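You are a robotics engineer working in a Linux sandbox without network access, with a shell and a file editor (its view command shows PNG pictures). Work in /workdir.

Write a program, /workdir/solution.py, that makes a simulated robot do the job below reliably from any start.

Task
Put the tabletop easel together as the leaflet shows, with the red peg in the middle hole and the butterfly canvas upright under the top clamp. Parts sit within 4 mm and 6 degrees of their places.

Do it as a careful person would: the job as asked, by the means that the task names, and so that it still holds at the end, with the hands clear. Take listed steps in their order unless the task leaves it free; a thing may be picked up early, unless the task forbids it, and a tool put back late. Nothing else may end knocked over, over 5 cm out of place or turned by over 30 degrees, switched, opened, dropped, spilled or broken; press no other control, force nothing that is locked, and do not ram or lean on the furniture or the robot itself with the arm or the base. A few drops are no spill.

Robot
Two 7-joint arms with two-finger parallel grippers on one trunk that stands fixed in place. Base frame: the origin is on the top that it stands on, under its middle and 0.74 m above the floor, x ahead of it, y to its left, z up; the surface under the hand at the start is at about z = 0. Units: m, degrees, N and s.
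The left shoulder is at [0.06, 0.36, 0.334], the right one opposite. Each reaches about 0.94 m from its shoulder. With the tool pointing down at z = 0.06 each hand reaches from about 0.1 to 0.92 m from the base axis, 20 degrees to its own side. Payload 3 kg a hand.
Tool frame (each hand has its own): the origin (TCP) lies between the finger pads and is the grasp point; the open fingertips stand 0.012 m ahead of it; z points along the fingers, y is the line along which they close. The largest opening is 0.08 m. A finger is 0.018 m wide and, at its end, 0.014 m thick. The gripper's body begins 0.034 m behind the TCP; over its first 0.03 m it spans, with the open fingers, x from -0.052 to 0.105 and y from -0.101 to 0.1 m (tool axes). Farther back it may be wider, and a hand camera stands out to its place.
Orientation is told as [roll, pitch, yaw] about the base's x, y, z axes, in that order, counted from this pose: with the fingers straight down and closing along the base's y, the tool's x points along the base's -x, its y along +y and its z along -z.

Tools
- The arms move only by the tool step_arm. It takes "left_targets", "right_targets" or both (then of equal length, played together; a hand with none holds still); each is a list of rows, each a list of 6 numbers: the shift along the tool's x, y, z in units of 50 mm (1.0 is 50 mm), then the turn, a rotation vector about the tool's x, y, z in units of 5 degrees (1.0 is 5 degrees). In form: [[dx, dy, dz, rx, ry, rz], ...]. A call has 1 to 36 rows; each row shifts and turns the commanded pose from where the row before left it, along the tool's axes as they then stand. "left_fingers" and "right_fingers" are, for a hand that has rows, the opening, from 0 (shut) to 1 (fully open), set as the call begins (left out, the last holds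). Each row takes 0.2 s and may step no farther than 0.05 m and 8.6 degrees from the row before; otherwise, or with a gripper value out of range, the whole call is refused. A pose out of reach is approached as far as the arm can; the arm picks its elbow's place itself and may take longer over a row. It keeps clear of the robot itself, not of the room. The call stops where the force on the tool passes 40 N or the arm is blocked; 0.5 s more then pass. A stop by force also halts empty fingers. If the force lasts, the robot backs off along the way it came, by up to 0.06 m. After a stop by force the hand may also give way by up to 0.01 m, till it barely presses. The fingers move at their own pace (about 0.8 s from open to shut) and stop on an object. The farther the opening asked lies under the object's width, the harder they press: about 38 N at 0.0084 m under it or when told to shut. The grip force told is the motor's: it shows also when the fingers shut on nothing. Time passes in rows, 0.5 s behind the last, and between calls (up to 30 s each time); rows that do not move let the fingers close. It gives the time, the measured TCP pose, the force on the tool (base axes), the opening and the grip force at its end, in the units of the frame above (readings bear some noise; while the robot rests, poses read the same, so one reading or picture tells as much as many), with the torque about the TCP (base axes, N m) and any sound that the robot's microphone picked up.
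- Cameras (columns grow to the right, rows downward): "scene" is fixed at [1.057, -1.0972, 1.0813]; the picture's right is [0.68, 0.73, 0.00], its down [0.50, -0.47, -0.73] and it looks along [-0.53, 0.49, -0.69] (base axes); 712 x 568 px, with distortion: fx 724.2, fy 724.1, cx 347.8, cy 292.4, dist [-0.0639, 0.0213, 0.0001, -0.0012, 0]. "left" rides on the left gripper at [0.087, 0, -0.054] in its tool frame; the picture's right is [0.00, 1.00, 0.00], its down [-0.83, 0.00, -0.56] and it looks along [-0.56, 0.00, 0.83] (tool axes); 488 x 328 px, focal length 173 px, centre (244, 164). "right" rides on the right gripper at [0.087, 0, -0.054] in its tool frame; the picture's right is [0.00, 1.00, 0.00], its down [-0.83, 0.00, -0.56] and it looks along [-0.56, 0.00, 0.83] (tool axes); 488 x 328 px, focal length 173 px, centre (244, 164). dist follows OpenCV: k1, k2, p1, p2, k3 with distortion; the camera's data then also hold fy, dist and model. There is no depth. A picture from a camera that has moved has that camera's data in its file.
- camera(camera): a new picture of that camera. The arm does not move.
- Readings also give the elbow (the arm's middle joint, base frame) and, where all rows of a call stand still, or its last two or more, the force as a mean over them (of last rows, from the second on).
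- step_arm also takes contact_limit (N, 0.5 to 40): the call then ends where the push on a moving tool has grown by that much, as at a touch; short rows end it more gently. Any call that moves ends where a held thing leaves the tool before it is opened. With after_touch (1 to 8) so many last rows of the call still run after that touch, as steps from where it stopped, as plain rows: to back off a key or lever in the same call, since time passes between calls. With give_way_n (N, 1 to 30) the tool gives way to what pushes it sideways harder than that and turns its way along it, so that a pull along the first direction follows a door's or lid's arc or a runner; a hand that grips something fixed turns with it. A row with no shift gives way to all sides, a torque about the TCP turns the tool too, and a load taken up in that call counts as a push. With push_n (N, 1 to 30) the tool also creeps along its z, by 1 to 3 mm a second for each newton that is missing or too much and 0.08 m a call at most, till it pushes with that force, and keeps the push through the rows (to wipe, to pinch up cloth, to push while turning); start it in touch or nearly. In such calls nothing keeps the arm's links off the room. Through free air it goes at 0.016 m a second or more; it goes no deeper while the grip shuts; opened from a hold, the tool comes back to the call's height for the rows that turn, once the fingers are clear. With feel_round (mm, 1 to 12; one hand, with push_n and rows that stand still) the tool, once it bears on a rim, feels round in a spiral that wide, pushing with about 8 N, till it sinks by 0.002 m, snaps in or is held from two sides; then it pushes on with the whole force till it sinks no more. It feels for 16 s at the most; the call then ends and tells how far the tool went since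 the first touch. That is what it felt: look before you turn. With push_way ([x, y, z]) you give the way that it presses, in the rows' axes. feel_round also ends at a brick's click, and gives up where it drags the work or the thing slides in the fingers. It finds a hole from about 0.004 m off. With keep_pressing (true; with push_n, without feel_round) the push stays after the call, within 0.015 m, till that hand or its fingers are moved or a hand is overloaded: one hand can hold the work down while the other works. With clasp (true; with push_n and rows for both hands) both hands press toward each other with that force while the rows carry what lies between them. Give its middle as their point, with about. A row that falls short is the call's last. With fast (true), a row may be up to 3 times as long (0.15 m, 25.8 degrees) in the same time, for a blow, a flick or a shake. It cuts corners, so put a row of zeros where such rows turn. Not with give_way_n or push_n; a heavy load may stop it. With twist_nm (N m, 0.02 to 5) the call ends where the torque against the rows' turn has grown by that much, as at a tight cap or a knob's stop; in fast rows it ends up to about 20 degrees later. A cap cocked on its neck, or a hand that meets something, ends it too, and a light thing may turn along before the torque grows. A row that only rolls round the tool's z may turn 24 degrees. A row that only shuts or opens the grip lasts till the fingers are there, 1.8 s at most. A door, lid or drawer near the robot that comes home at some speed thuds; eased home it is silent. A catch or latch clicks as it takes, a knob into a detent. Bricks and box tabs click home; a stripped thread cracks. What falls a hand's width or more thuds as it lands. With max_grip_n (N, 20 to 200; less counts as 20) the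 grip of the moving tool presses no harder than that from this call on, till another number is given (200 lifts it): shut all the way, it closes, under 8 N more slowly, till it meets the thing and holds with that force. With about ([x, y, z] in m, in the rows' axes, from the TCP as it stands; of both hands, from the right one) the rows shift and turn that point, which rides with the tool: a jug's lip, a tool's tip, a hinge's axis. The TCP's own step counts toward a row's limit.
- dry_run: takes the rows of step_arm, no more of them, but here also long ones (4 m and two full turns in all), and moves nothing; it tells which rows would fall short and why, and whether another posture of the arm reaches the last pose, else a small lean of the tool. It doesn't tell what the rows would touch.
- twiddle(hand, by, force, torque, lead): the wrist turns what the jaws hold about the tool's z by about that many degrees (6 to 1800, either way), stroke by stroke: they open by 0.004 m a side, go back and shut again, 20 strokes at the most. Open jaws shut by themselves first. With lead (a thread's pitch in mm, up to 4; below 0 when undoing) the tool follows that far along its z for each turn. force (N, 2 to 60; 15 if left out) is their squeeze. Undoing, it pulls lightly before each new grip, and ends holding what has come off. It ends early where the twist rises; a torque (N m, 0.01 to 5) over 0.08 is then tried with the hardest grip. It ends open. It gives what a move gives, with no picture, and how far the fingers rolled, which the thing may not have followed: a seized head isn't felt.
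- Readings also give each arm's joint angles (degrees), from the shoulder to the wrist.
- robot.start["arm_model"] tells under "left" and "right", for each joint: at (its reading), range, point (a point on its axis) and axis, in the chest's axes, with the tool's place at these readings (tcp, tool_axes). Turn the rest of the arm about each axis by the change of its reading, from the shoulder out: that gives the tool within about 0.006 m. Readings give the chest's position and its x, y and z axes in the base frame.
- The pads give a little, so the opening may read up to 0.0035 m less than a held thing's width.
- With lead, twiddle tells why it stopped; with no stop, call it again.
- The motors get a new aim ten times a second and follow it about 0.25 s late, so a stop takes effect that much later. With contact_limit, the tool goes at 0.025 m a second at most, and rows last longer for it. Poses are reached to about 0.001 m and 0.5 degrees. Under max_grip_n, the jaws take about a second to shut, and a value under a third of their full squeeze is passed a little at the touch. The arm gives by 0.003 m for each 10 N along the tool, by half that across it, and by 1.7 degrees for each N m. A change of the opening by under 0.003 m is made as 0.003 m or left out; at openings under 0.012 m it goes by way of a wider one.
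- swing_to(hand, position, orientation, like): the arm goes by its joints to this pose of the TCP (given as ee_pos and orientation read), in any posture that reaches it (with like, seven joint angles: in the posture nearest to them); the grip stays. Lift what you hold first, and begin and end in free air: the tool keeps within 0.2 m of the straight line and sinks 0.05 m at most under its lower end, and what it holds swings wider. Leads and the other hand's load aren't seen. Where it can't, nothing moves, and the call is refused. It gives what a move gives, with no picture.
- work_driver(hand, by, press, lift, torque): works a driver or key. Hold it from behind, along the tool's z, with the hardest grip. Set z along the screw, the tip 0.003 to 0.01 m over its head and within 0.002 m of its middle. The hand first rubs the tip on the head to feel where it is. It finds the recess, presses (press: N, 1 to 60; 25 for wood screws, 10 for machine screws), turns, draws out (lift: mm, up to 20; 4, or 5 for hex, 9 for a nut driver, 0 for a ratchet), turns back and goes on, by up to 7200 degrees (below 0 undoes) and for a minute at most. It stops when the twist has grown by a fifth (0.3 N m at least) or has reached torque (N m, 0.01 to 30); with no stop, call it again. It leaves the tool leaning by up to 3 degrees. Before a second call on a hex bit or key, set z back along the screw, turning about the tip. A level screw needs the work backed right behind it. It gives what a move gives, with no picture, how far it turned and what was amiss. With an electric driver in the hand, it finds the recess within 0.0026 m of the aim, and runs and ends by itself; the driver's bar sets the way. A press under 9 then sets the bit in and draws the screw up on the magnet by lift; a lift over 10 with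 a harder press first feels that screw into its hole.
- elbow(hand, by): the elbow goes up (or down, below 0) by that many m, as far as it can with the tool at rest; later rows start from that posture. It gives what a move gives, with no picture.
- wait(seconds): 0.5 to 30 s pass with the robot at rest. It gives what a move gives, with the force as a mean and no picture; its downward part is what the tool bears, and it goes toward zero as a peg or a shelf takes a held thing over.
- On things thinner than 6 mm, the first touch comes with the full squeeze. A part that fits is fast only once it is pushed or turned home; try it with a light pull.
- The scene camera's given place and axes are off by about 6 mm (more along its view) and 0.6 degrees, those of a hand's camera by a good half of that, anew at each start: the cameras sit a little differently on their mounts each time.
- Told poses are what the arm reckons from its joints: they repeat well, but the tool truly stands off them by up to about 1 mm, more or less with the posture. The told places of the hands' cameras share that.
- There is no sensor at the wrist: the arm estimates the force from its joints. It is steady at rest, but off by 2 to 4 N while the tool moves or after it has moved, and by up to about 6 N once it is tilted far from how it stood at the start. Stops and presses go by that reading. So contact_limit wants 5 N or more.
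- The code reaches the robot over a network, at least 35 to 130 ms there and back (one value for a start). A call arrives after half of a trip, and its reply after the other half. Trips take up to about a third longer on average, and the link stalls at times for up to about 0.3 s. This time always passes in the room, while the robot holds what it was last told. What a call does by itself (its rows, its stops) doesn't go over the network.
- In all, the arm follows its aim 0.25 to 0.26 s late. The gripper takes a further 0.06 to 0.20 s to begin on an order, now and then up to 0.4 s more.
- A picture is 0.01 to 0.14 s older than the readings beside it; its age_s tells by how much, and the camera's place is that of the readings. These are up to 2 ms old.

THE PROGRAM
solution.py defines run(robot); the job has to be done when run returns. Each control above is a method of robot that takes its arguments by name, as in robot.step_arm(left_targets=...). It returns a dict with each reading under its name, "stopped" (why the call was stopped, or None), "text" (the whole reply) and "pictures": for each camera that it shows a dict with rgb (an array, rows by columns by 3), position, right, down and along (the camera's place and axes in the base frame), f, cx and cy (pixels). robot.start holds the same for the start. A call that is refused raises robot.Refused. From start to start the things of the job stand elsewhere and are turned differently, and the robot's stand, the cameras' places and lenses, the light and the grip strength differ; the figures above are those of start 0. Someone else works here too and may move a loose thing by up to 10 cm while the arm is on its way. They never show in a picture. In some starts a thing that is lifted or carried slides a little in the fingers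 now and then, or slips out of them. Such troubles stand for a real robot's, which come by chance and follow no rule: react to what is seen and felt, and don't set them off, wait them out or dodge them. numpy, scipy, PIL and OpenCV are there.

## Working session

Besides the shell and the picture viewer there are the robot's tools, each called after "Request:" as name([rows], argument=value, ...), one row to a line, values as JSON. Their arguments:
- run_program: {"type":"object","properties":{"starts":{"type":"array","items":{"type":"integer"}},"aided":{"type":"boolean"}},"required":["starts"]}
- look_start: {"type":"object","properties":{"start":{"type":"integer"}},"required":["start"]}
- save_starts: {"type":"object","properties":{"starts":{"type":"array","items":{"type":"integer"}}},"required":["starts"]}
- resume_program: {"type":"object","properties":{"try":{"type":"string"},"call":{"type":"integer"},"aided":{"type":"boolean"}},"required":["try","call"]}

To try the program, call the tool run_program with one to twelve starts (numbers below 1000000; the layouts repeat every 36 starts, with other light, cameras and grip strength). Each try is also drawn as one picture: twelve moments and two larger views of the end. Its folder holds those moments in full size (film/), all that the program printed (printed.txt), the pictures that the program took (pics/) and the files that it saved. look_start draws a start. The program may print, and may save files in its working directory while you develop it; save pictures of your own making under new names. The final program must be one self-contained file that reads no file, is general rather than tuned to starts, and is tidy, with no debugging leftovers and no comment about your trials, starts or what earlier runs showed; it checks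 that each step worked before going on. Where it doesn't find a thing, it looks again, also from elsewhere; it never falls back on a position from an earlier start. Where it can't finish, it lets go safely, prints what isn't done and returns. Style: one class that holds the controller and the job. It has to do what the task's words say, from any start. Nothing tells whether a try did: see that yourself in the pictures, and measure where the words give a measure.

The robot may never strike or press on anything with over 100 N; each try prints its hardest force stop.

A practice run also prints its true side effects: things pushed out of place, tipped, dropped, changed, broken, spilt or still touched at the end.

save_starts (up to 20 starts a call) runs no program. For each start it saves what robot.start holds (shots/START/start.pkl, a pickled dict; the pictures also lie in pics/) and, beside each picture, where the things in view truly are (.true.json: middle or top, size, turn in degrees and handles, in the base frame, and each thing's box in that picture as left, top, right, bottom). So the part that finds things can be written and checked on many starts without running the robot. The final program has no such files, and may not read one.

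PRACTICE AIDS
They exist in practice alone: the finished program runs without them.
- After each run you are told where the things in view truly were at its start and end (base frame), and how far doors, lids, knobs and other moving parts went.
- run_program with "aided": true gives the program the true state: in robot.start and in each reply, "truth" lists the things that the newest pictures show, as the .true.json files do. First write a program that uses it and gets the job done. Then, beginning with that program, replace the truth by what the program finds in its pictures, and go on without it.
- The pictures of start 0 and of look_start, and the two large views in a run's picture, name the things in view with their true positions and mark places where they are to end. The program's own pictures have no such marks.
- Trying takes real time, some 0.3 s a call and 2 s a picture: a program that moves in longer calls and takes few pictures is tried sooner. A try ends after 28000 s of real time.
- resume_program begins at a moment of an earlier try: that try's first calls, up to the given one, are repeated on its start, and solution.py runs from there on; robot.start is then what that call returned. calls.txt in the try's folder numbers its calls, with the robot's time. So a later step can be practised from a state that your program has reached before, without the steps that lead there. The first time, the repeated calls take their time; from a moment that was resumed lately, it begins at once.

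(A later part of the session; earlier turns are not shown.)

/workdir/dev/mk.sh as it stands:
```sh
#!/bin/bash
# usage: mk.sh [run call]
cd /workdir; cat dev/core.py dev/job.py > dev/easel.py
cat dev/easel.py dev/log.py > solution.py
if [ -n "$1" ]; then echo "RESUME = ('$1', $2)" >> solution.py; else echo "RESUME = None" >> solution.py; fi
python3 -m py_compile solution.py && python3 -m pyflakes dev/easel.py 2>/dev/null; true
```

```bash
cd /workdir && cat dev/job.py; cat dev/log.py
```

```text
    # ---- Keeping track

    def find(self, name, rise=0):
        """Looks for a part from above, round the hand and then over the whole table, and takes a closer look at it."""
        def round_about(x, y, height, corners):
            return [((np.clip(x, 200 + height / 2, 480) + u * height, y + v * height, height), -200 * v, 15) for u, v in corners]

        self.jaws(80)
        for outlooks in (round_about(*self.tool[:2, 3], 330, ((-0.1, 0.33), (0.1, -0.33))), OUTLOOKS[3:], OUTLOOKS[:3], OUTLOOKS):
            if self.search(self.look_round(outlooks, rise), name, self.falls(name), give=12):
                x, y, z = apply(self.poses[name], MIDDLES[name])
                views = self.look_round(round_about(x, y, 200 + z, ((-0.3, -0.3), (0.3, -0.3), (0.3, 0.3), (-0.3, 0.3))), rise)
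                if self.search(views, name, self.falls(name), (x - 110, x + 110, y - 110, y + 110), 12):
                    return
        raise LookupError(f'the {name} is not to be found')

    def find_edge(self):
        """Measures where the table's front edge runs, somewhere beyond the board."""
        guess = move(apply(self.poses['board'], self.edges['board'][:, 0])[:, 0].max() + 30, -450)
        poses, support = self.refit(self.look_round(OUTLOOKS[1:5]), {'table': guess}, guess, (10, 0.01, 0.01, 0.01, 0.01, 1),
                                    [(x, 0, 0, 0, 0, 0) for x in range(0, 200, 8)])
        self.probe(f'edge {support:.2f}')
        if support < 0.25:
            raise RuntimeError("the table's edge is not to be seen")
        self.poses.update(poses)

    def flat(self, name):
        return name == 'canvas' and abs(self.poses[name][2, 1]) > 0.8

    def find_easel(self):
        """Looks for the foot from over the mast's height; what is built on it goes with it."""
        foot = self.poses['foot']
        self.find('foot', 130)
        self.poses.update({part: self.poses['foot'] @ inv(foot) @ self.poses[part] for part in self.built[1:]})
        self.easel_lost = False

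    def measure_load(self, view):
        """Measures how the held part sits in the fingers, where it may have slid or swung."""
        name, load = self.held, {self.held: self.tool @ self.in_hand}
        slack = (0.8, 1.5, 1.5, 0.2, 0.7, 0.2) if name == 'peg' else (1, 1, 1, 0.5, 1, 0.5)
        poses, support = self.fit([view], [(load, self.tool, slack)], (4, 3, 2.5, 2, 1.5, 1.5))
        # The peg's head hides its shaft, so a peg that has slid cannot be measured anew.
        if name != 'peg':
            downs = -self.pickup[0][2, :3], -self.tool[2, :3]
            slides = [0 * Z, -5 * downs[0]] + [far * down for far in (5, 10) for down in downs]
            shifts = [(x, 0, z, 0, pitch, 0) for x, _, z in slides for pitch in (0, -6, 6, -13, 13)]
            slid, better = self.refit([view], load, self.tool, (4, 1, 4, 1, 6, 1), shifts)
            self.probe(f'load {support:.2f} {better:.2f}')
            if better > support + 0.08:
                poses, support = slid, better
        self.probe(f'slid {untwist(inv(self.tool) @ poses[name] @ inv(self.in_hand))} {support:.2f}')
        if support < SEEN:
            raise RuntimeError(f'the {name} has shifted in the fingers')
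        self.poses.update(poses)
        self.in_hand = inv(self.tool) @ poses[name]

    def measure_easel(self, view):
        """Measures where the easel stands and how its mast leans, and tells whether it is still about there."""
        foot, slack = self.poses['foot'], (4, 4, 0.5, 0.1, 0.1, 2)
        level = move(*foot[:2, 3]) @ turn('z', np.degrees(np.arctan2(foot[1, 0], foot[0, 0])))
        easel = {part: level @ inv(foot) @ self.poses[part] for part in self.built}
        poses, support = self.fit([view], [(easel, level, slack)])
        if support < 0.6 or self.misses:
            shifts = [(x, y, 0, 0, 0, yaw) for x in (0, -7, 7) for y in (0, -7, 7, 14) for yaw in (0, -4, 4)]
            shifted, better = self.refit([view], easel, level, slack, shifts)
            if better > support + 0.06:
                poses, support = shifted, better
        self.easel_lost = support < SEEN + 0.07
        if not self.easel_lost:
            self.poses.update(poses)
            if 'mast' in easel:
                upper, socket = {part: poses[part] for part in self.built[1:]}, poses['foot'] @ SOCKET @ move(z=-20)
                self.poses.update(self.fit([view], [(upper, socket, (0.1, 0.1, 0.1, 1, 1, 1))])[0])
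        return not self.easel_lost

    def measure_part(self, view, name):
        """Looks for a part at its place: its pose, whether it is seen, and its error as a share of what is allowed."""
        host, place = PLACES[name]
        goal = self.poses[host] @ place
        slack = {'mast': (0.3, 0.3, 0.5, 1, 1, 1), 'peg': (0.5, 3, 0.5, 1, 0.1, 1),
                 'canvas': (4, 2, 0.5, 1, 0.3, 1.5)}.get(name, (0.5, 0.5, 2, 1, 1, 1))
        poses, support = self.fit([view], [({name: goal}, goal, slack)])
        off = inv(goal) @ poses[name]
        error = max(norm(apply(off, MIDDLES[name]) - MIDDLES[name]) / 4, norm(untwist(off)[3:]) / 6)
        self.probe(f'misplacement {name} {error:.2f} {support:.2f}')
        return poses[name], support > SEEN, error

    def front_views(self):
        """Views of the whole easel from in front of it, taken one by one as they are wanted."""
        for side in (-110, 0):
            x, y, _ = self.poses['foot'][:3, :3] @ (side, -230, 0)
            yield from self.look_round([(self.poses['foot'][:3, 3] + (x, y, 330), np.degrees(np.arctan2(-y, -x)), -15)])

    # ---- The job

    def pick_up(self, name):
        """Takes a part so that it can go into its place. If it lies badly for that, things are rearranged first."""
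        for _ in range(8):
            self.target = name
            for part in STEPS[len(self.built):]:
                if part not in self.poses:
                    self.find(part)
            if self.flat(name):
                self.find_edge()
            plan = self.plan_grasp(name, self.grips(name), self.plan_placing)
            if plan:
                return self.take(name, *plan)
            if not self.rearrange(name):
                break
        raise RuntimeError(f'the {name} lies where it cannot be gripped')

    def rearrange(self, name):
        """Sets a part down better or, if it cannot be lifted, moves its nearest neighbour out of the way."""
        gaps = {part: self.gaps(self.poses[name] @ SHAPES[name], self.poses[part] @ SHAPES[part]).min()
                for part in STEPS[len(self.built):]}
        for part in sorted((part for part in gaps if gaps[part] < 80), key=gaps.get):
            plan = self.plan_grasp(part, self.holds(part), self.plan_parking)
            if plan:
                self.take(part, *plan)
                self.park(part)
                return True
            if part == name and self.flat(name) and self.push_out():
                return True
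        return False

    def push_out(self):
        """Pushes the flat canvas towards the table's edge, where a corner that stands out can be gripped."""
        plan = self.plan_pushing()
        if not plan:
            return False
        start, way, posture = plan
        self.jaws(54)
        self.travel(move(z=HOVER) @ start, posture)
        if not self.slide(start, 4, touch=7):
            self.slide(move(*way) @ start, 4, touch=10)
        self.poses['canvas'] = move(*(self.aim - start)[:2, 3]) @ self.poses['canvas']
        self.slide(move(z=HOVER) @ self.aim)
        self.find('canvas')
        return True

    def park(self, name):
        cost, tool, posture = self.plan_parking(name, inv(self.in_hand), self.held_width)
        if np.isinf(cost):
            return self.put_back()
        self.travel(move(z=25) @ tool, posture)
        self.set_down(35)
        self.find(name)

    def take(self, name, grip, width, opening, posture):
        """Grips a part and lifts it, looking again on the way down in case it has been moved."""
        self.target = name
        self.jaws(opening)
        self.travel(self.backed(self.poses[name] @ grip, HOVER), posture)
        views, group = [], self.lying(name, self.poses[name], 2)
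        for distance in (25, 0, None):
            views.append(self.look())
            poses = self.fit(views, [group], (6, 4, 2.5, 1.5, 1.5))[0]
            shift = norm(apply(poses[name], MIDDLES[name]) - apply(self.poses[name], MIDDLES[name]))
            if self.fit(views[-1:], [(poses, group[1], [0.2] * 6)], (1.5,))[1] < 0.3 or shift > (4 if views[1:] else 8):
                raise RuntimeError(f'the {name} is not where it was')
            self.poses.update(poses)
            if distance is not None and self.slide(self.backed(self.poses[name] @ grip, distance), 4, touch=7):
                raise RuntimeError(f'the fingers met something on their way to the {name}')
        self.pickup = self.aim, posture
        off = untwist(inv(self.poses[name] @ grip) @ self.tool) * (1, 0, 1, 0, 1, 0)
        self.close_on(name, width, inv(grip @ twist(off)))
        if self.slide(move(z=20 if name == 'foot' else HOVER) @ self.aim, 10):
            raise RuntimeError(f'the {name} does not come free')

    def close_on(self, name, width, in_hand):
        self.jaws(0)
        if not -4.5 < self.opening - width < 2.5:
            raise RuntimeError(f'the fingers did not close on the {name}')
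        self.held, self.held_width, self.in_hand = name, self.opening, in_hand

    def let_go(self, retreat):
        if self.held:
            self.poses[self.held], self.held = self.tool @ self.in_hand, None
        self.jaws(self.opening + 14)
        self.slide(retreat, 10)

    def withdraw(self):
        """Opens the empty hand and draws it away from whatever it may touch."""
        self.let_go(self.backed(self.aim, np.clip(250 - self.aim[2, 3], 0, HOVER)))

    def set_down(self, depth):
        """Lowers the hand by so much or until its load bears, and lets go."""
        goal = move(z=-depth) @ self.aim
        if self.slide(goal, 2, touch=5):
            self.slide(goal, 2, touch=8)
        self.let_go(self.backed(self.aim, HOVER))

    def put_back(self):
        tool, posture = self.pickup
        self.travel(move(z=HOVER) @ tool, posture)
        self.slide(move(z=20) @ tool, 4, touch=8)
        self.set_down(self.aim[2, 3] - tool[2, 3] + 1)

    def carry(self, pose, step, touch=None, about=(0, 0, 0)):
        """Moves the held part to a pose, and tells whether it was stopped."""
        return self.slide(pose @ inv(self.in_hand), step, touch, apply(self.in_hand, about))

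    def held_point(self, frame, point=(0, 0, 0)):
        """Where a point of the held part is in a frame."""
        return apply(inv(frame) @ self.tool @ self.in_hand, point)

    def lower(self, goal, stages, seat=3.5):
        """Lowers the held part along its axis, each stage to a height over the goal, and tells how high it ends.

        A touch within the seat ends it. Higher up a light touch may be only friction, so it tries again a little harder.
        """
        for height, step in stages:
            for touch in (5, 7, 10):
                stopped = self.carry(goal @ move(z=height), step, touch)
                self.probe(f'lower {height} {self.held_point(goal)} {stopped}')
                if not stopped or self.held_point(goal)[2] < seat:
                    break
            if stopped:
                break
        return self.held_point(goal)[2]

    def tip_in(self, goal, lean):
        """Sets the leaning mast's low corner into the socket, draws it into the socket's corner and rights it there."""
        corner, inset = (*lean * CORNER, 0), (6, 7.5, 4)[self.misses % 3]
        self.carry(self.leaning(goal, lean, LEAN, inset, 10), 1.5, 5)
        depth = SOCKET_DEPTH - self.held_point(goal, corner)[2] - 0.3
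        self.probe(f'depth {depth:.1f}')
        # The arm gives as the corner is held back, which would lift it over the rim: so it is aimed deeper.
        self.carry(self.leaning(goal, lean, LEAN, inset - 9, depth + 2.5), 1.5)
        self.carry(self.leaning(goal, lean, 0, inset - 9, depth + 0.5), 8, about=corner)
        height = SOCKET_DEPTH - depth - 10
        return (self.lower(self.leaning(goal, lean, 0, inset - 8, SOCKET_DEPTH), [(height, 1.5)]) < height + 3
                and abs(self.lower(self.leaning(goal, lean, 0, inset - 6.5, SOCKET_DEPTH), [(8, 4), (-9, 1.5)], 6)) < 6)

    def plug_in(self, goal):
        """Pushes the peg in. The easel gives way to a peg that misses the hole, so it has to be seen to stay put."""
        mast = self.poses['mast']
        self.poses.update(self.fit([self.look()], [({'mast': mast}, goal, (1, 0.1, 1.5, 0.1, 0.1, 0.1))], (2.5, 2, 1.5, 1.5))[0])
        spiral = 0.5 * np.sqrt(self.misses) * np.exp(2.4j * self.misses)
        goal = self.poses['mast'] @ move(spiral.imag, 0, -spiral.real) @ inv(mast) @ goal
        easel = {part: self.poses[part] for part in self.built}
        self.carry(goal @ move(y=-25), 4)
        for short in (13, 1):
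            self.carry(goal @ move(y=-short), 1.5)
            poses, support = self.fit([self.look()], [(easel, goal, (1.5, 1.5, 1.5, 1, 1, 1))], (4, 2.5, 1.5))
            tip = self.held_point(poses['mast'] @ PLACES['peg'][1], (0, 20, 0))
            self.probe(f'tip {tip} {support:.2f}')
            if support < 0.42 or tip[1] < 20 - short - 3:
                return False
        return True

    def bring(self, name):
        """Carries the held part into sight of its place and measures both: the goal, the lean and the entry."""
        cost, index, posture = self.plan_placing(name, inv(self.in_hand), self.held_width)
        if np.isinf(cost):
            raise RuntimeError(f'the {name} cannot reach its place as it is held')
        self.travel(self.approach(name, *self.goals(name)[index][1:], inv(self.in_hand))[0] @ inv(self.in_hand), posture)
        if self.built:
            view = self.look()
            self.measure_load(view)
            if not self.measure_easel(view):
                raise RuntimeError('the easel is not where it was')
        _, goal, lean = self.goals(name)[index]
        return goal, lean, self.approach(name, goal, lean, inv(self.in_hand))[1]

    def stand_foot(self):
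        """Stands the foot where the arm can reach all round it."""
        goal = self.bring('foot')[0]
        self.lower(goal, [(-4, 1.5)])
        self.let_go(self.aim @ move(z=-HOVER))
        poses, support = self.fit([self.look()], [({'foot': goal}, goal, (3, 3, 0.5, 0.2, 0.2, 2))])
        if support < SEEN:
            raise RuntimeError('the foot does not stand where it was put')
        self.poses.update(poses)

    def put(self, name):
        """Brings the held part to its place. It lets go only once the part is felt or seen to be home."""
        goal, lean, entry = self.bring(name)
        if self.carry(entry, 10, 8):
            raise RuntimeError(f'the {name} met something on its way')
        if name == 'mast':
            seated = self.tip_in(goal, lean)
        elif name == 'peg':
            seated = self.plug_in(goal)
        else:
            stages = [] if name == 'canvas' else [((inv(goal) @ entry)[2, 3] - 12, 1.5), (5, 5)]
            seated = -7.5 < self.lower(goal, stages + [(-10, 1.5)]) < 4.5
        if not (seated and self.release(name, goal)):
            axis = -goal[:3, 1] if name == 'peg' else goal[:3, 2]
            self.slide(move(*axis * (axis @ (entry - self.tool @ self.in_hand)[:3, 3] + 5)) @ self.aim, 4)
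            raise RuntimeError(f'the {name} did not go into its place')

    def release(self, name, goal):
        """Lets go and looks whether the part sits in its place. If it sits badly, it takes hold of it again."""
        host, place = PLACES[name]
        tool, posture, width, spin = self.aim, self.joints, self.held_width, inv(self.poses[host] @ place) @ goal
        self.let_go(tool @ move(z=-HOVER))
        self.poses[name] = goal
        for view in itertools.chain([self.look()], self.front_views()):
            self.measure_easel(view)
            pose, seen, error = self.measure_part(view, name)
            if seen and error < 0.8:
                self.poses[name] = pose if name in ('mast', 'canvas') else self.poses[host] @ place
                return True
        if not seen:
            raise RuntimeError(f'the {name} did not stay in its place')
        self.travel(tool @ move(z=-HOVER), posture)
        self.slide(tool, 4, touch=7)
        self.close_on(name, width, inv(self.tool) @ pose @ spin)
        return False

    def build(self, name):
        """Does one step of the leaflet, making good whatever goes wrong on the way."""
        self.target, self.misses, self.fumbles = name, 0, 0
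        for _ in range(TRIES):
            try:
                if self.held and (self.held != name or self.misses % 2 == 0):
                    self.put_back()
                if not self.held:
                    if self.fumbles:
                        self.withdraw()
                    if self.easel_lost:
                        self.find_easel()
                    self.pick_up(name)
                if name == 'foot':
                    self.stand_foot()
                else:
                    self.put(name)
                self.built.append(name)
                return
            except RuntimeError as trouble:
                print(f'Setback: {trouble}.')
                self.probe('entry')
                if self.held:
                    self.misses += 1
                else:
                    self.fumbles += 1
                    self.poses.pop(self.target, None)
        raise RuntimeError(f'the {name} would not go into its place')

    def inspect(self):
        """Steps back and looks at the finished easel: the parts that are not seen to be in their places."""
        doubtful = STEPS[1:]
        for view in self.front_views():
            self.measure_easel(view)
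            verdicts = {name: self.measure_part(view, name) for name in doubtful}
            doubtful = [name for name, (_, seen, error) in verdicts.items() if not seen or error > 1]
            if not doubtful:
                break
        return doubtful

    def probe(self, text):
        pass

    def prepare(self):
        self.swing('left', move(550, 170, 550) @ DOWN, (22, 0, 0, 85, 0, 95, 22))
        if not any(self.survey(rise) for rise in (0, 40, 80)):
            raise LookupError('the board and the foot are not to be found')

    def give_up(self):
        """Puts down what the hand holds, where it came from or else straight below, and takes the hand away."""
        for way in (self.put_back, lambda: self.set_down(self.tool[2, 3])):
            with contextlib.suppress(RuntimeError):
                if self.held:
                    way()
        with contextlib.suppress(RuntimeError):
            self.withdraw()

    def run(self):
        try:
            self.prepare()
            for name in STEPS[len(self.built):]:
                self.build(name)
        except (RuntimeError, LookupError) as trouble:
            self.give_up()
            print(f'Stopped: {trouble}. Not in place: {", ".join(STEPS[len(self.built):])}.')
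            return
        doubtful = self.inspect()
        print(f'Put together, but not seen to be in place: {", ".join(doubtful)}.' if doubtful else 'The easel is put together.')


def run(robot):
    Easel(robot).run()


import pickle, time, traceback, sys, copy
np.set_printoptions(suppress=True, linewidth=200, precision=1)
STATE = ('poses', 'built', 'held', 'in_hand', 'held_width', 'mount', 'aim', 'pickup', 'misses', 'fumbles', 'easel_lost', 'target')
class Proxy:
    def __init__(s, robot, start): s._r, s.start, s.n, s.last = robot, start, 0, start
    def __getattr__(s, k):
        f = getattr(s._r, k)
        if k == 'Refused': return f
        def g(**a):
            s.n += 1; s.last = f(**a); return s.last
        return g
class Logged(Easel):
    def __init__(s, robot):
        s.L = []; s.notes = []; s.snaps = {}; s.reply = robot.start; s.stage = 'start'; s.t0 = time.process_time()
        super().__init__(robot)
    def note(s, *a):
        s.notes.append(f'[{s.robot.n} {s.stage}] ' + ' '.join(map(str, a)))
    def read(s, reply):
        s.reply = reply; super().read(reply)
        if reply.get('stopped'): s.note('STOP', reply['stopped'][:75].replace('stopped in ', '').replace('(right hand)', ''), reply['right_wrist_force'], 'w', round(s.opening, 1), reply['right_finger_force'], 'at', s.tool[:3, 3].round(), 't', reply['clock'])
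        t = reply.get('text', '')
        for line in t.split('\n'):
            if 'sound' in line.lower() or 'heard' in line.lower(): s.note('SOUND', line)
    def look(s):
        v = super().look(); got = s.robot.last
        v['id'] = len(s.L)
        s.L.append(dict(pic=got['pictures']['right'], truth=got.get('truth'), stage=s.stage, tool=s.tool, opening=s.opening, mount=s.mount, before=dict(s.poses), held=s.held, in_hand=s.in_hand, built=list(s.built), call=s.robot.n,
                        read={k: x for k, x in s.reply.items() if k not in ('pictures', 'arm_model', 'truth')}))
        return v
    def fit(s, views, groups, *a, **k):
        poses, sup = super().fit(views, groups, *a, **k)
        if s.stage != 'survey' and not s.stage.startswith('search') and not s.stage.startswith('measure_load') and not s.quiet:
            s.L[views[-1]['id']].setdefault('after', {}).update(poses)
            s.note('fit v', [v['id'] for v in views], f'{sup:.2f}', *['+'.join(g[0]) + f' {untwist(inv(g[1]) @ poses[n] @ inv(g[0][n]) @ g[1])}' for g in groups for n in list(g[0])[:1]])
        return poses, sup
    quiet = False
    def refit(s, views, members, frame, *a, **k):
        s.quiet = True; poses, sup = super().refit(views, members, frame, *a, **k); s.quiet = False; n = list(members)[0]
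        if not s.stage.startswith('measure_load'):
            s.L[views[-1]['id']].setdefault('after', {}).update(poses)
            s.note('refit v', [v['id'] for v in views], f'{sup:.2f}', '+'.join(members), untwist(inv(frame) @ poses[n] @ inv(members[n]) @ frame))
        return poses, sup
    def slide(s, goal, *a, **k):
        r = super().slide(goal, *a, **k)
        s.note('slide', 'err', untwist(inv(s.aim) @ s.tool), 'F', s.reply['right_wrist_force'], 'w', round(s.opening, 1), 'q', s.joints.round().astype(int), 'STOPPED' if r else '')
        return r
    def swing(s, hand, pose, posture):
        super().swing(hand, pose, posture)
        if hand == 'right' and np.abs(s.joints - posture).max() > 15: s.note('swing off', np.round(posture), s.joints.round())
    def probe(s, text):
        s.note('PROBE', text)
        if text == 'entry': s.look()
    def plan_grasp(s, name, *a):
        t = time.process_time(); r = super().plan_grasp(name, *a); s.note('grip', a[1].__name__, *([untwist(r[0]).round(), r[1], r[2], r[3].round()] if r else []), round(time.process_time() - t)); return r
    def rel(s):
        return {n: untwist(inv(s.poses[h] @ P) @ s.poses[n]) for n, (h, P) in PLACES.items() if n in s.built and n in s.poses and h in s.poses}
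def _wrap(m):
    def f(s, *a, **k):
        old, s.stage = s.stage, m + (' ' + a[0] if a and isinstance(a[0], str) else '')
        if m in ('pick_up', 'put', 'find', 'inspect', 'stand_foot'):
            s.snaps[s.robot.n] = copy.deepcopy({k: getattr(s, k) for k in STATE if hasattr(s, k)}); s.note('BEGIN')
        try: return getattr(Easel, m)(s, *a, **k)
        except (RuntimeError, LookupError) as e:
            if not hasattr(e, 'seen'): e.seen = 1; s.note('TROUBLE', e)
            raise
        finally:
            if m == 'measure_load' and s.held: s.L[-1].setdefault('after', {})[s.held] = s.poses[s.held]
            if m == 'survey': s.note('mount', untwist(s.mount).round(2))
            s.stage = old
    if hasattr(Easel, m): setattr(Logged, m, f)
for _m in ('survey', 'find', 'search', 'take', 'put', 'measure_load', 'release', 'inspect', 'stand_foot', 'put_back', 'pick_up', 'park', 'push_out'): _wrap(_m)
def run(robot):
    if RESUME:
        D = pickle.load(open(f'/workdir/runs/{RESUME[0]}/log.pkl', 'rb'))
        E = Logged(Proxy(robot, D['start'])); E.robot.n = RESUME[1]
        E.read(robot.start); E.__dict__.update(D['snaps'][RESUME[1]]); E.prepare = lambda: None; E.poses.setdefault('table', move(1200))
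    else:
        E = Logged(Proxy(robot, robot.start))
    try: E.run()
    except Exception: print(traceback.format_exc()[-600:])
    finally:
        pickle.dump(dict(L=E.L, poses=E.poses, mount=E.mount, snaps=E.snaps, start=E.robot.start), open('log.pkl', 'wb'))
        open('notes.txt', 'w').write('\n'.join(E.notes) + '\n')
        print('built', len(E.built), 'cpu', round(time.process_time() - E.t0))
```

```bash
cd /workdir && sed -n 262,280p dev/core.py; dev/mk.sh; ls runs | tail -20; cat dev/n.sh dev/tr.sh
```

```text
        if self.held and self.opening < self.held_width - 5:
            name, self.held = self.held, None
            self.poses.pop(name)
            raise RuntimeError(f'the {name} slipped out of the fingers')
        return reply['stopped']

    def swing(self, hand, pose, posture):
        angles = Rotation.from_matrix((pose @ DOWN)[:3, :3]).as_euler('xyz', degrees=True)
        if self.command(self.robot.swing_to, pose if hand == 'right' else self.aim, hand=hand, orientation=angles.tolist(),
                        position=(pose[:3, 3] / 1000).tolist(), like=[float(angle) for angle in posture]):
            raise RuntimeError(f'the {hand} arm was stopped on its way')

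    def slide(self, goal, step=20.0, touch=None, about=(0, 0, 0)):
        """Moves a point of the tool straight to the goal, so many mm a row, and tells whether it was stopped."""
        start, way = self.aim @ move(*about), untwist(inv(self.aim @ move(*about)) @ goal @ move(*about))
        count = int(max(norm(goal[:3, 3] - self.aim[:3, 3]) / step, norm(way[3:]) / 6)) + 1
        poses = [start @ twist(way * k / count) @ inv(move(*about)) for k in range(count + 1)]
        rows = [(untwist(inv(a) @ b) / (50, 50, 50, 5, 5, 5)).tolist() for a, b in zip(poses, poses[1:])]
        guard = {'contact_limit': touch} if touch else {}
023_start51
023_start54
023_start56
024_start56
025_start56
026_start60
026_start61
026_start62
026_start63
026_start64
026_start65
026_start66
026_start67
026_start68
026_start69
026_start70
026_start71
027_start70
028_start56
029_start56
#!/bin/bash
# n.sh run pattern [count]
grep -E "$2" runs/$1/notes.txt | sed -E 's/ +/ /g; s/\[ /[/g; s/the force on the tool changed by as much as//; s/ q \[.*\]//; s/PROBE //' | cut -c1-130 | head -${3:-40}
#!/bin/bash
# brief: troubles, stops and checks
for r in "$@"; do echo "== $r"; grep -E "TROUBLE|SOUND|misplacement" runs/$r/notes.txt | sed -E 's/PROBE misplacement/mis/; s/ +/ /g' | tr '\n' ' ' | cut -c1-900; echo; done
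```

Request:
run_program(starts=[60,72,73,74,75,76,77,78], aided=true)

```text
start 60: the program ran to its end; ended at 608 s after 368 calls; force stops 0; side effects: none; picture: runs/030_start60/film.png
truly, at the start (base frame, m): easel foot middle [0.312, -0.623, 0.035], turned -151.0 degrees; easel mast middle [0.32, -0.224, 0.021], turned 162.0 degrees; ledge peg middle [0.423, -0.131, 0.015], turned 72.0 degrees; canvas ledge middle [0.371, -0.324, 0.019], turned 72.0 degrees; butterfly canvas middle [0.277, -0.146, 0.071], turned 72.0 degrees; top clamp middle [0.436, -0.193, 0.018], turned 145.0 degrees; easel parts board middle [0.335, -0.228, 0.01], turned 72.0 degrees
truly, at the end (base frame, m): easel foot middle [0.377, -0.691, 0.035], turned -170.0 degrees; easel mast middle [0.386, -0.742, 0.169], turned -170.0 degrees; ledge peg middle [0.382, -0.721, 0.114], turned -154.0 degrees; canvas ledge middle [0.383, -0.726, 0.135], turned -171.0 degrees; butterfly canvas middle [0.383, -0.733, 0.205], turned -170.0 degrees; top clamp middle [0.389, -0.756, 0.272], turned -171.0 degrees; easel parts board middle [0.335, -0.228, 0.01], turned 72.0 degrees
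An outlook is left out: a pose is out of reach.
An outlook is left out: a pose is out of reach.
Setback: the peg did not go into its place.
Setback: the ledge slipped out of the fingers.
Setback: the ledge is not where it was.
An outlook is left out: a pose is out of reach.
An outlook is left out: a pose is out of reach.
Setback: the canvas slipped out of the fingers.
Setback: the canvas slipped out of the fingers.
Setback: the clamp slipped out of the fingers.
An outlook is left out: a pose is out of reach.
An outlook is left out: a pose is out of reach.
The easel is put together.
built 6 cpu 91

start 72: the program ran to its end; ended at 249 s after 161 calls; force stops 0; side effects: none; picture: runs/030_start72/film.png
truly, at the start (base frame, m): easel foot middle [0.303, -0.641, 0.035], turned 130.0 degrees; easel mast middle [0.311, -0.22, 0.021], turned 173.0 degrees; ledge peg middle [0.395, -0.109, 0.015], turned 83.0 degrees; canvas ledge middle [0.404, -0.333, 0.019], turned -171.0 degrees; butterfly canvas middle [0.254, -0.152, 0.071], turned 83.0 degrees; top clamp middle [0.446, -0.175, 0.013], turned -111.0 degrees; easel parts board middle [0.326, -0.221, 0.01], turned 83.0 degrees; easel leaflet middle [0.06, -0.697, 0.133], turned 90.0 degrees
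truly, at the end (base frame, m): easel foot middle [0.369, -0.689, 0.035], turned -170.0 degrees; easel mast middle [0.379, -0.74, 0.169], turned -170.0 degrees; ledge peg middle [0.375, -0.72, 0.114], turned -155.0 degrees; canvas ledge middle [0.376, -0.724, 0.135], turned -170.0 degrees; butterfly canvas middle [0.377, -0.732, 0.205], turned -170.0 degrees; top clamp middle [0.382, -0.755, 0.272], turned -170.0 degrees; easel leaflet middle [0.06, -0.697, 0.133], turned 90.0 degrees; easel parts board middle [0.326, -0.221, 0.01], turned 83.0 degrees
The easel is put together.
built 6 cpu 22

start 73: the program ran to its end; ended at 314 s after 190 calls; force stops 0; side effects: none; picture: runs/030_start73/film.png
truly, at the start (base frame, m): easel foot middle [0.288, -0.539, 0.035], turned -78.0 degrees; easel mast middle [0.289, -0.164, 0.021], turned 178.0 degrees; ledge peg middle [0.363, -0.047, 0.015], turned 88.0 degrees; canvas ledge middle [0.389, -0.307, 0.019], turned 168.0 degrees; butterfly canvas middle [0.227, -0.101, 0.071], turned 88.0 degrees; top clamp middle [0.368, -0.115, 0.02], turned 88.0 degrees; easel parts board middle [0.304, -0.164, 0.01], turned 88.0 degrees
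truly, at the end (base frame, m): easel foot middle [0.345, -0.689, 0.035], turned -170.0 degrees; easel mast middle [0.354, -0.74, 0.169], turned -170.0 degrees; ledge peg middle [0.351, -0.721, 0.114], turned -155.0 degrees; canvas ledge middle [0.352, -0.724, 0.135], turned -170.0 degrees; butterfly canvas middle [0.352, -0.732, 0.205], turned -170.0 degrees; top clamp middle [0.358, -0.755, 0.272], turned -170.0 degrees
Setback: the clamp is not where it was.
The easel is put together.
built 6 cpu 34

start 74: the program ran to its end; ended at 269 s after 166 calls; force stops 0; side effects: none; picture: runs/030_start74/film.png
truly, at the start (base frame, m): easel foot middle [0.358, -0.556, 0.035], turned 71.0 degrees; easel mast middle [0.324, -0.215, 0.021], turned 178.0 degrees; ledge peg middle [0.396, -0.097, 0.015], turned 88.0 degrees; canvas ledge middle [0.401, -0.297, 0.019], turned 88.0 degrees; butterfly canvas middle [0.261, -0.153, 0.071], turned 88.0 degrees; top clamp middle [0.432, -0.161, 0.019], turned 105.0 degrees; easel parts board middle [0.339, -0.215, 0.01], turned 88.0 degrees; easel leaflet middle [0.119, -0.713, 0.133], turned 90.0 degrees
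truly, at the end (base frame, m): easel foot middle [0.379, -0.689, 0.035], turned -170.0 degrees; easel mast middle [0.388, -0.74, 0.169], turned -170.0 degrees; ledge peg middle [0.384, -0.72, 0.114], turned -155.0 degrees; canvas ledge middle [0.385, -0.724, 0.135], turned -170.0 degrees; butterfly canvas middle [0.386, -0.732, 0.205], turned -170.0 degrees; top clamp middle [0.39, -0.755, 0.272], turned -169.0 degrees; easel leaflet middle [0.119, -0.713, 0.133], turned 90.0 degrees; easel parts board middle [0.339, -0.215, 0.01], turned 88.0 degrees
The easel is put together.
built 6 cpu 27

start 75: the program ran to its end; ended at 260 s after 163 calls; force stops 0; side effects: none; picture: runs/030_start75/film.png
truly, at the start (base frame, m): easel foot middle [0.322, -0.592, 0.035], turned -76.0 degrees; easel mast middle [0.264, -0.178, 0.021], turned 174.0 degrees; ledge peg middle [0.345, -0.066, 0.015], turned 84.0 degrees; canvas ledge middle [0.353, -0.278, 0.019], turned -69.0 degrees; butterfly canvas middle [0.205, -0.111, 0.071], turned 84.0 degrees; top clamp middle [0.391, -0.143, 0.016], turned 139.0 degrees; easel parts board middle [0.279, -0.179, 0.01], turned 84.0 degrees
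truly, at the end (base frame, m): easel foot middle [0.319, -0.689, 0.035], turned -170.0 degrees; easel mast middle [0.328, -0.74, 0.169], turned -170.0 degrees; ledge peg middle [0.325, -0.72, 0.114], turned -155.0 degrees; canvas ledge middle [0.325, -0.724, 0.135], turned -170.0 degrees; butterfly canvas middle [0.325, -0.732, 0.205], turned -169.0 degrees; top clamp middle [0.331, -0.755, 0.272], turned -170.0 degrees; easel leaflet middle [0.007, -0.69, 0.133], turned 85.0 degrees
The easel is put together.
built 6 cpu 24

start 76: the program ran to its end; ended at 598 s after 397 calls; force stops 0; side effects: none; picture: runs/030_start76/film.png
truly, at the start (base frame, m): easel foot middle [0.279, -0.574, 0.035], turned 27.0 degrees; easel mast middle [0.292, -0.161, 0.021], turned -177.0 degrees; ledge peg middle [0.355, -0.038, 0.015], turned 93.0 degrees; canvas ledge middle [0.415, -0.31, 0.019], turned -49.0 degrees; butterfly canvas middle [0.224, -0.104, 0.071], turned 93.0 degrees; top clamp middle [0.41, -0.131, 0.017], turned 42.0 degrees; easel parts board middle [0.307, -0.16, 0.01], turned 93.0 degrees
truly, at the end (base frame, m): easel foot middle [0.349, -0.709, 0.035], turned -168.0 degrees; easel mast middle [0.36, -0.759, 0.169], turned -168.0 degrees; ledge peg middle [0.37, -0.5, 0.009], turned -75.0 degrees; canvas ledge middle [0.415, -0.31, 0.019], turned -49.0 degrees; butterfly canvas middle [0.224, -0.104, 0.071], turned 93.0 degrees; top clamp middle [0.41, -0.131, 0.017], turned 41.0 degrees; easel parts board middle [0.307, -0.16, 0.01], turned 93.0 degrees; easel leaflet middle [-0.01, -0.709, 0.133], turned 89.0 degrees
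Setback: the peg did not go into its place.
Setback: the peg did not go into its place.
Setback: the peg slipped out of the fingers.
Setback: the arm refused a move: it found no way there; nothing moved.
Setback: the peg cannot reach its place as it is held.
Setback: the arm refused a move: it found no way there; nothing moved.
Setback: the peg cannot reach its place as it is held.
Setback: the arm refused a move: it found no way there; nothing moved.
Setback: the peg cannot reach its place as it is held.
An outlook is left out: a pose is out of reach.
An outlook is left out: a pose is out of reach.
An outlook is left out: a pose is out of reach.
Setback: the peg has shifted in the fingers.
Setback: the peg has shifted in the fingers.
Setback: the peg is not where it was.
An outlook is left out: no clear way was found.
An outlook is left out: a pose is out of reach.
An outlook is left out: a pose is out of reach.
An outlook is left out: a pose is out of reach.
Setback: the peg slipped out of the fingers.
Setback: the peg did not go into its place.
Stopped: the peg would not go into its place. Not in place: peg, ledge, canvas, clamp.
built 2 cpu 63

start 77: the program ran to its end; ended at 310 s after 207 calls; force stops 0; side effects: easel canvas on the floor; picture: runs/030_start77/film.png
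truly, at the start (base frame, m): easel foot middle [0.241, -0.554, 0.035], turned -130.0 degrees; easel mast middle [0.238, -0.21, 0.021], turned -177.0 degrees; ledge peg middle [0.301, -0.087, 0.015], turned 93.0 degrees; canvas ledge middle [0.326, -0.309, 0.019], turned -74.0 degrees; butterfly canvas middle [0.17, -0.153, 0.071], turned 93.0 degrees; top clamp middle [0.358, -0.158, 0.015], turned -149.0 degrees; easel parts board middle [0.253, -0.209, 0.01], turned 93.0 degrees
truly, at the end (base frame, m): easel foot middle [0.295, -0.689, 0.035], turned -170.0 degrees; easel mast middle [0.304, -0.74, 0.169], turned -170.0 degrees; canvas ledge middle [0.301, -0.724, 0.135], turned -170.0 degrees; butterfly canvas middle [0.907, -0.757, -0.731], turned -156.0 degrees; top clamp middle [0.368, -0.155, 0.013], turned -118.0 degrees; easel parts board middle [0.253, -0.209, 0.01], turned 93.0 degrees
Setback: the mast slipped out of the fingers.
An outlook is left out: a pose is out of reach.
Setback: the canvas slipped out of the fingers.
Stopped: the canvas is not to be found. Not in place: canvas, clamp.
built 4 cpu 38

start 78: the program ran to its end; ended at 826 s after 606 calls; force stops 0; side effects: none; picture: runs/030_start78/film.png
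truly, at the start (base frame, m): easel foot middle [0.333, -0.565, 0.035], turned -136.0 degrees; easel mast middle [0.309, -0.209, 0.021], turned 175.0 degrees; ledge peg middle [0.388, -0.095, 0.015], turned 85.0 degrees; canvas ledge middle [0.409, -0.312, 0.019], turned 145.0 degrees; butterfly canvas middle [0.249, -0.144, 0.071], turned 85.0 degrees; top clamp middle [0.408, -0.2, 0.019], turned 86.0 degrees; easel parts board middle [0.324, -0.21, 0.01], turned 85.0 degrees; easel leaflet middle [0.054, -0.682, 0.133], turned 85.0 degrees
truly, at the end (base frame, m): easel foot middle [0.368, -0.7, 0.035], turned -169.0 degrees; easel mast middle [0.378, -0.751, 0.169], turned -169.0 degrees; ledge peg middle [0.375, -0.731, 0.114], turned -164.0 degrees; canvas ledge middle [0.375, -0.735, 0.135], turned -169.0 degrees; butterfly canvas middle [0.169, -0.086, 0.012], turned 73.0 degrees; top clamp middle [0.408, -0.199, 0.019], turned 86.0 degrees; easel parts board middle [0.324, -0.21, 0.01], turned 85.0 degrees
Setback: the peg did not go into its place.
Setback: the peg has shifted in the fingers.
Setback: the peg slipped out of the fingers.
An outlook is left out: a pose is out of reach.
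An outlook is left out: a pose is out of reach.
Setback: the canvas did not go into its place.
Setback: the canvas has shifted in the fingers.
Setback: the canvas is not where it was.
Setback: the table's edge is not to be seen.
Setback: the table's edge is not to be seen.
Setback: the table's edge is not to be seen.
Setback: the table's edge is not to be seen.
Setback: the table's edge is not to be seen.
Setback: the table's edge is not to be seen.
Setback: the table's edge is not to be seen.
Setback: the table's edge is not to be seen.
Setback: the table's edge is not to be seen.
Setback: the table's edge is not to be seen.
Setback: the table's edge is not to be seen.
Stopped: the canvas would not go into its place. Not in place: canvas, clamp.
built 4 cpu 111
```

```bash
cd /workdir && dev/n.sh 030_start76 "TROUBLE|STOP|SOUND|PROBE (tip|slid|found|mispl)|BEGIN|grip" 120
```

```text
[18 search] found 0.79
[18 search] found 0.80
[18 search] found 0.75
[18 search] found 0.78
[18 search] found 0.71
[18 pick_up foot] BEGIN
[18 pick_up foot] grip plan_placing [0. 25. 50. -6. -134. 14.] 40 62 [-17. 0. -6. 161. -49. 57. -3.] 1
[28 stand_foot] BEGIN
[34 stand_foot] STOP row 22 :  [-1.5, -1.6, -1.7] w 39.9 25.1 at [352. -715. 51.] t 56.2
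[34 stand_foot] slide err [0.3 0.3 0.1 0. 0.2 -0.1] F [-1.5, -1.6, -1.7] w 39.9 STOPPED
[37 pick_up mast] BEGIN
[37 pick_up mast] grip plan_placing [0. 2. 276. 105. 105. -36.] 24 46 [50. 30. 16. 122. -28. 82. -8.] 0
[51 put mast] BEGIN
[57 measure_load] slid [-0.1 -0.7 -0.1 -0.1 -0.6 0.1] 0.75
[59 put mast] STOP row 10 :  [1.1, 1.1, 2.0] w 23.6 24.8 at [417. -699. 334.] t 95.3
[59 put mast] slide err [0.5 -0.2 -0.4 0.1 0.1 -0.2] F [1.1, 1.1, 2.0] w 23.6 STOPPED
[64 put mast] STOP row 8 :  [1.9, -0.7, 0.0] w 23.8 25.2 at [362. -768. 298.] t 106.6
[64 put mast] slide err [0.3 -0.2 -0.2 0.1 0. 0.1] F [1.9, -0.7, 0.0] w 23.8 STOPPED
[67 release mast] misplacement mast 0.33 0.83
[67 pick_up peg] BEGIN
[67 pick_up peg] grip plan_placing [0. -16. 8. -116. 116. 21.] 17 39 [27. 18. 15. 136. 12. 43. -150.] 1
[79 put peg] BEGIN
[85 measure_load] slid [0.5 0. 2.3 -0. 0.1 -0. ] 0.39
[90 put peg] tip [1.3 8.3 0.8] 0.31
[91 put peg] TROUBLE the peg did not go into its place
[92 put peg] BEGIN
[95 measure_load] slid [0.1 -0.2 0.7 0. 0.2 0. ] 0.34
[100 put peg] tip [1.8 7.5 2.1] 0.35
[101 put peg] TROUBLE the peg did not go into its place
[109 put_back] STOP stopped : the held thing left the tool; the commanded pose is n [2.3, 1.3, -1.6] w 0.0 19.1 at [374. -43. 85.]
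[109 put_back] TROUBLE the peg slipped out of the fingers
[112 pick_up peg] BEGIN
[112 find peg] BEGIN
[124 search] found 0.72
[134 search] found 0.73
[134 pick_up peg] grip plan_placing 0
[134 pick_up peg] grip plan_parking [0. -6. 11. 119. -119. 16.] 17 39 [40. 15. 12. 139. -17. 39. -16.] 2
[152 park peg] TROUBLE the arm refused a move: it found no way there; nothing moved
[153 put peg] BEGIN
[153 put peg] TROUBLE the peg cannot reach its place as it is held
[161 put_back] STOP row 11 :  [1.1, 0.7, 4.3] w 16.6 25.1 at [336. -14. 24.] t 241.8
[161 put_back] slide err [-0.5 -0. -0.1 0.1 -0. -0.2] F [1.1, 0.7, 4.3] w 16.6 STOPPED
[166 pick_up peg] BEGIN
[166 pick_up peg] grip plan_placing 0
[166 pick_up peg] grip plan_parking [0. -6. 11. 119. -119. 16.] 17 39 [42. 16. 10. 139. -16. 39. -17.] 2
[181 park peg] TROUBLE the arm refused a move: it found no way there; nothing moved
[182 put peg] BEGIN
[182 put peg] TROUBLE the peg cannot reach its place as it is held
[189 put_back] STOP row 11 :  [-0.3, -2.5, 3.8] w 16.6 25.0 at [337. -14. 23.] t 279.0
[189 put_back] slide err [-0.3 0.2 -0.1 0.1 -0.1 -0.1] F [-0.3, -2.5, 3.8] w 16.6 STOPPED
[194 pick_up peg] BEGIN
[194 pick_up peg] grip plan_placing 0
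[194 pick_up peg] grip plan_parking [0. -6. 11. 119. -119. 16.] 17 39 [42. 16. 10. 139. -16. 39. -17.] 2
[209 park peg] TROUBLE the arm refused a move: it found no way there; nothing moved
[210 put peg] BEGIN
[210 put peg] TROUBLE the peg cannot reach its place as it is held
[217 put_back] STOP row 11 :  [-1.1, -0.7, 1.4] w 16.6 24.9 at [339. -14. 24.] t 318.5
[217 put_back] slide err [-0. -0.4 -0. 0.1 -0. -0.1] F [-1.1, -0.7, 1.4] w 16.6 STOPPED
[222 pick_up peg] BEGIN
[222 pick_up peg] grip plan_placing 0
[222 pick_up peg] grip plan_parking [0. -6. 11. 119. -119. 16.] 17 39 [42. 16. 10. 139. -16. 39. -17.] 2
[236 park peg] STOP row 14 :  [-2.2, -4.2, 2.0] w 16.3 24.6 at [305. 95. 23.] t 345.4
[236 park peg] slide err [0.3 -0.4 0.1 -0.1 0.1 0.1] F [-2.2, -4.2, 2.0] w 16.3 STOPPED
[237 park peg] STOP row 3 :  [-2.1, -2.8, 0.8] w 16.3 25.1 at [304. 95. 22.] t 346.6
[237 park peg] slide err [0.3 -0.3 0.1 -0.1 0.1 0.1] F [-2.1, -2.8, 0.8] w 16.3 STOPPED
[239 find peg] BEGIN
[246 search] found 0.60
[253 search] found 0.79
[253 pick_up peg] grip plan_placing [0. -16. 8. -116. 116. 21.] 17 39 [-5. 40. 55. 135. -32. 23. -62.] 1
[268 put peg] BEGIN
[275 measure_load] slid [0.4 0.1 1.7 -0. 0. -0. ] 0.31
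[275 measure_load] TROUBLE the peg has shifted in the fingers
[276 put peg] BEGIN
[278 measure_load] slid [0.4 -0.2 2. 0. 0.2 0. ] 0.30
[278 measure_load] TROUBLE the peg has shifted in the fingers
[286 put_back] STOP row 10 :  [2.7, -0.7, 2.8] w 16.2 24.6 at [313. 88. 22.] t 428.7
[286 put_back] slide err [1. -0.6 -0.4 0.1 0. -0.1] F [2.7, -0.7, 2.8] w 16.2 STOPPED
[287 put_back] STOP row 3 :  [1.7, -1.6, 1.9] w 16.2 24.9 at [313. 88. 21.] t 429.9
[287 put_back] slide err [1.1 -0.4 -0.4 -0.1 0. -0. ] F [1.7, -1.6, 1.9] w 16.2 STOPPED
[291 pick_up peg] BEGIN
[291 pick_up peg] grip plan_placing [0. -16. 8. -116. 116. 21.] 17 39 [36. 22. 22. 135. 31. 23. -108.] 1
[299 take peg] TROUBLE the peg is not where it was
[302 pick_up peg] BEGIN
[302 find peg] BEGIN
[313 search] found 0.71
[320 search] found 0.75
[320 pick_up peg] grip plan_placing [0. -16. 8. -113. 113. 25.] 17 39 [51. 22. 7. 133. 52. 29. -124.] 1
[335 put peg] BEGIN
[341 put peg] STOP stopped : the held thing left the tool; the commanded pose is n [3.5, 0.3, 0.4] w 0.0 19.7 at [417. -589. 196.]
[341 put peg] SOUND heard: thud
[341 put peg] TROUBLE the peg slipped out of the fingers
[344 pick_up peg] BEGIN
[344 find peg] BEGIN
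[351 search] found 0.70
[360 search] found 0.71
[360 pick_up peg] grip plan_placing [0. -16. 9. -116. 116. 21.] 17 39 [-19. 4. 1. 162. 102. 11. -133.] 1
[372 put peg] BEGIN
[377 measure_load] slid [0.3 -0.5 1.3 0. 0.1 0. ] 0.54
[382 put peg] tip [-0.5 7.5 -0.7] 0.22
[383 put peg] TROUBLE the peg did not go into its place
[392 put_back] STOP row 11 :  [0.3, -1.0, 1.3] w 16.2 25.0 at [352. -505. 21.] t 591.2
[392 put_back] slide err [-0.5 0.2 0.2 -0. 0. 0.2] F [0.3, -1.0, 1.3] w 16.2 STOPPED
[393 put_back] STOP row 2 :  [-0.2, -0.8, 1.7] w 16.2 25.1 at [352. -505. 21.] t 592.3
[393 put_back] slide err [-0.4 0.3 0.1 -0.1 0. 0.1] F [-0.2, -0.8, 1.7] w 16.2 STOPPED
```

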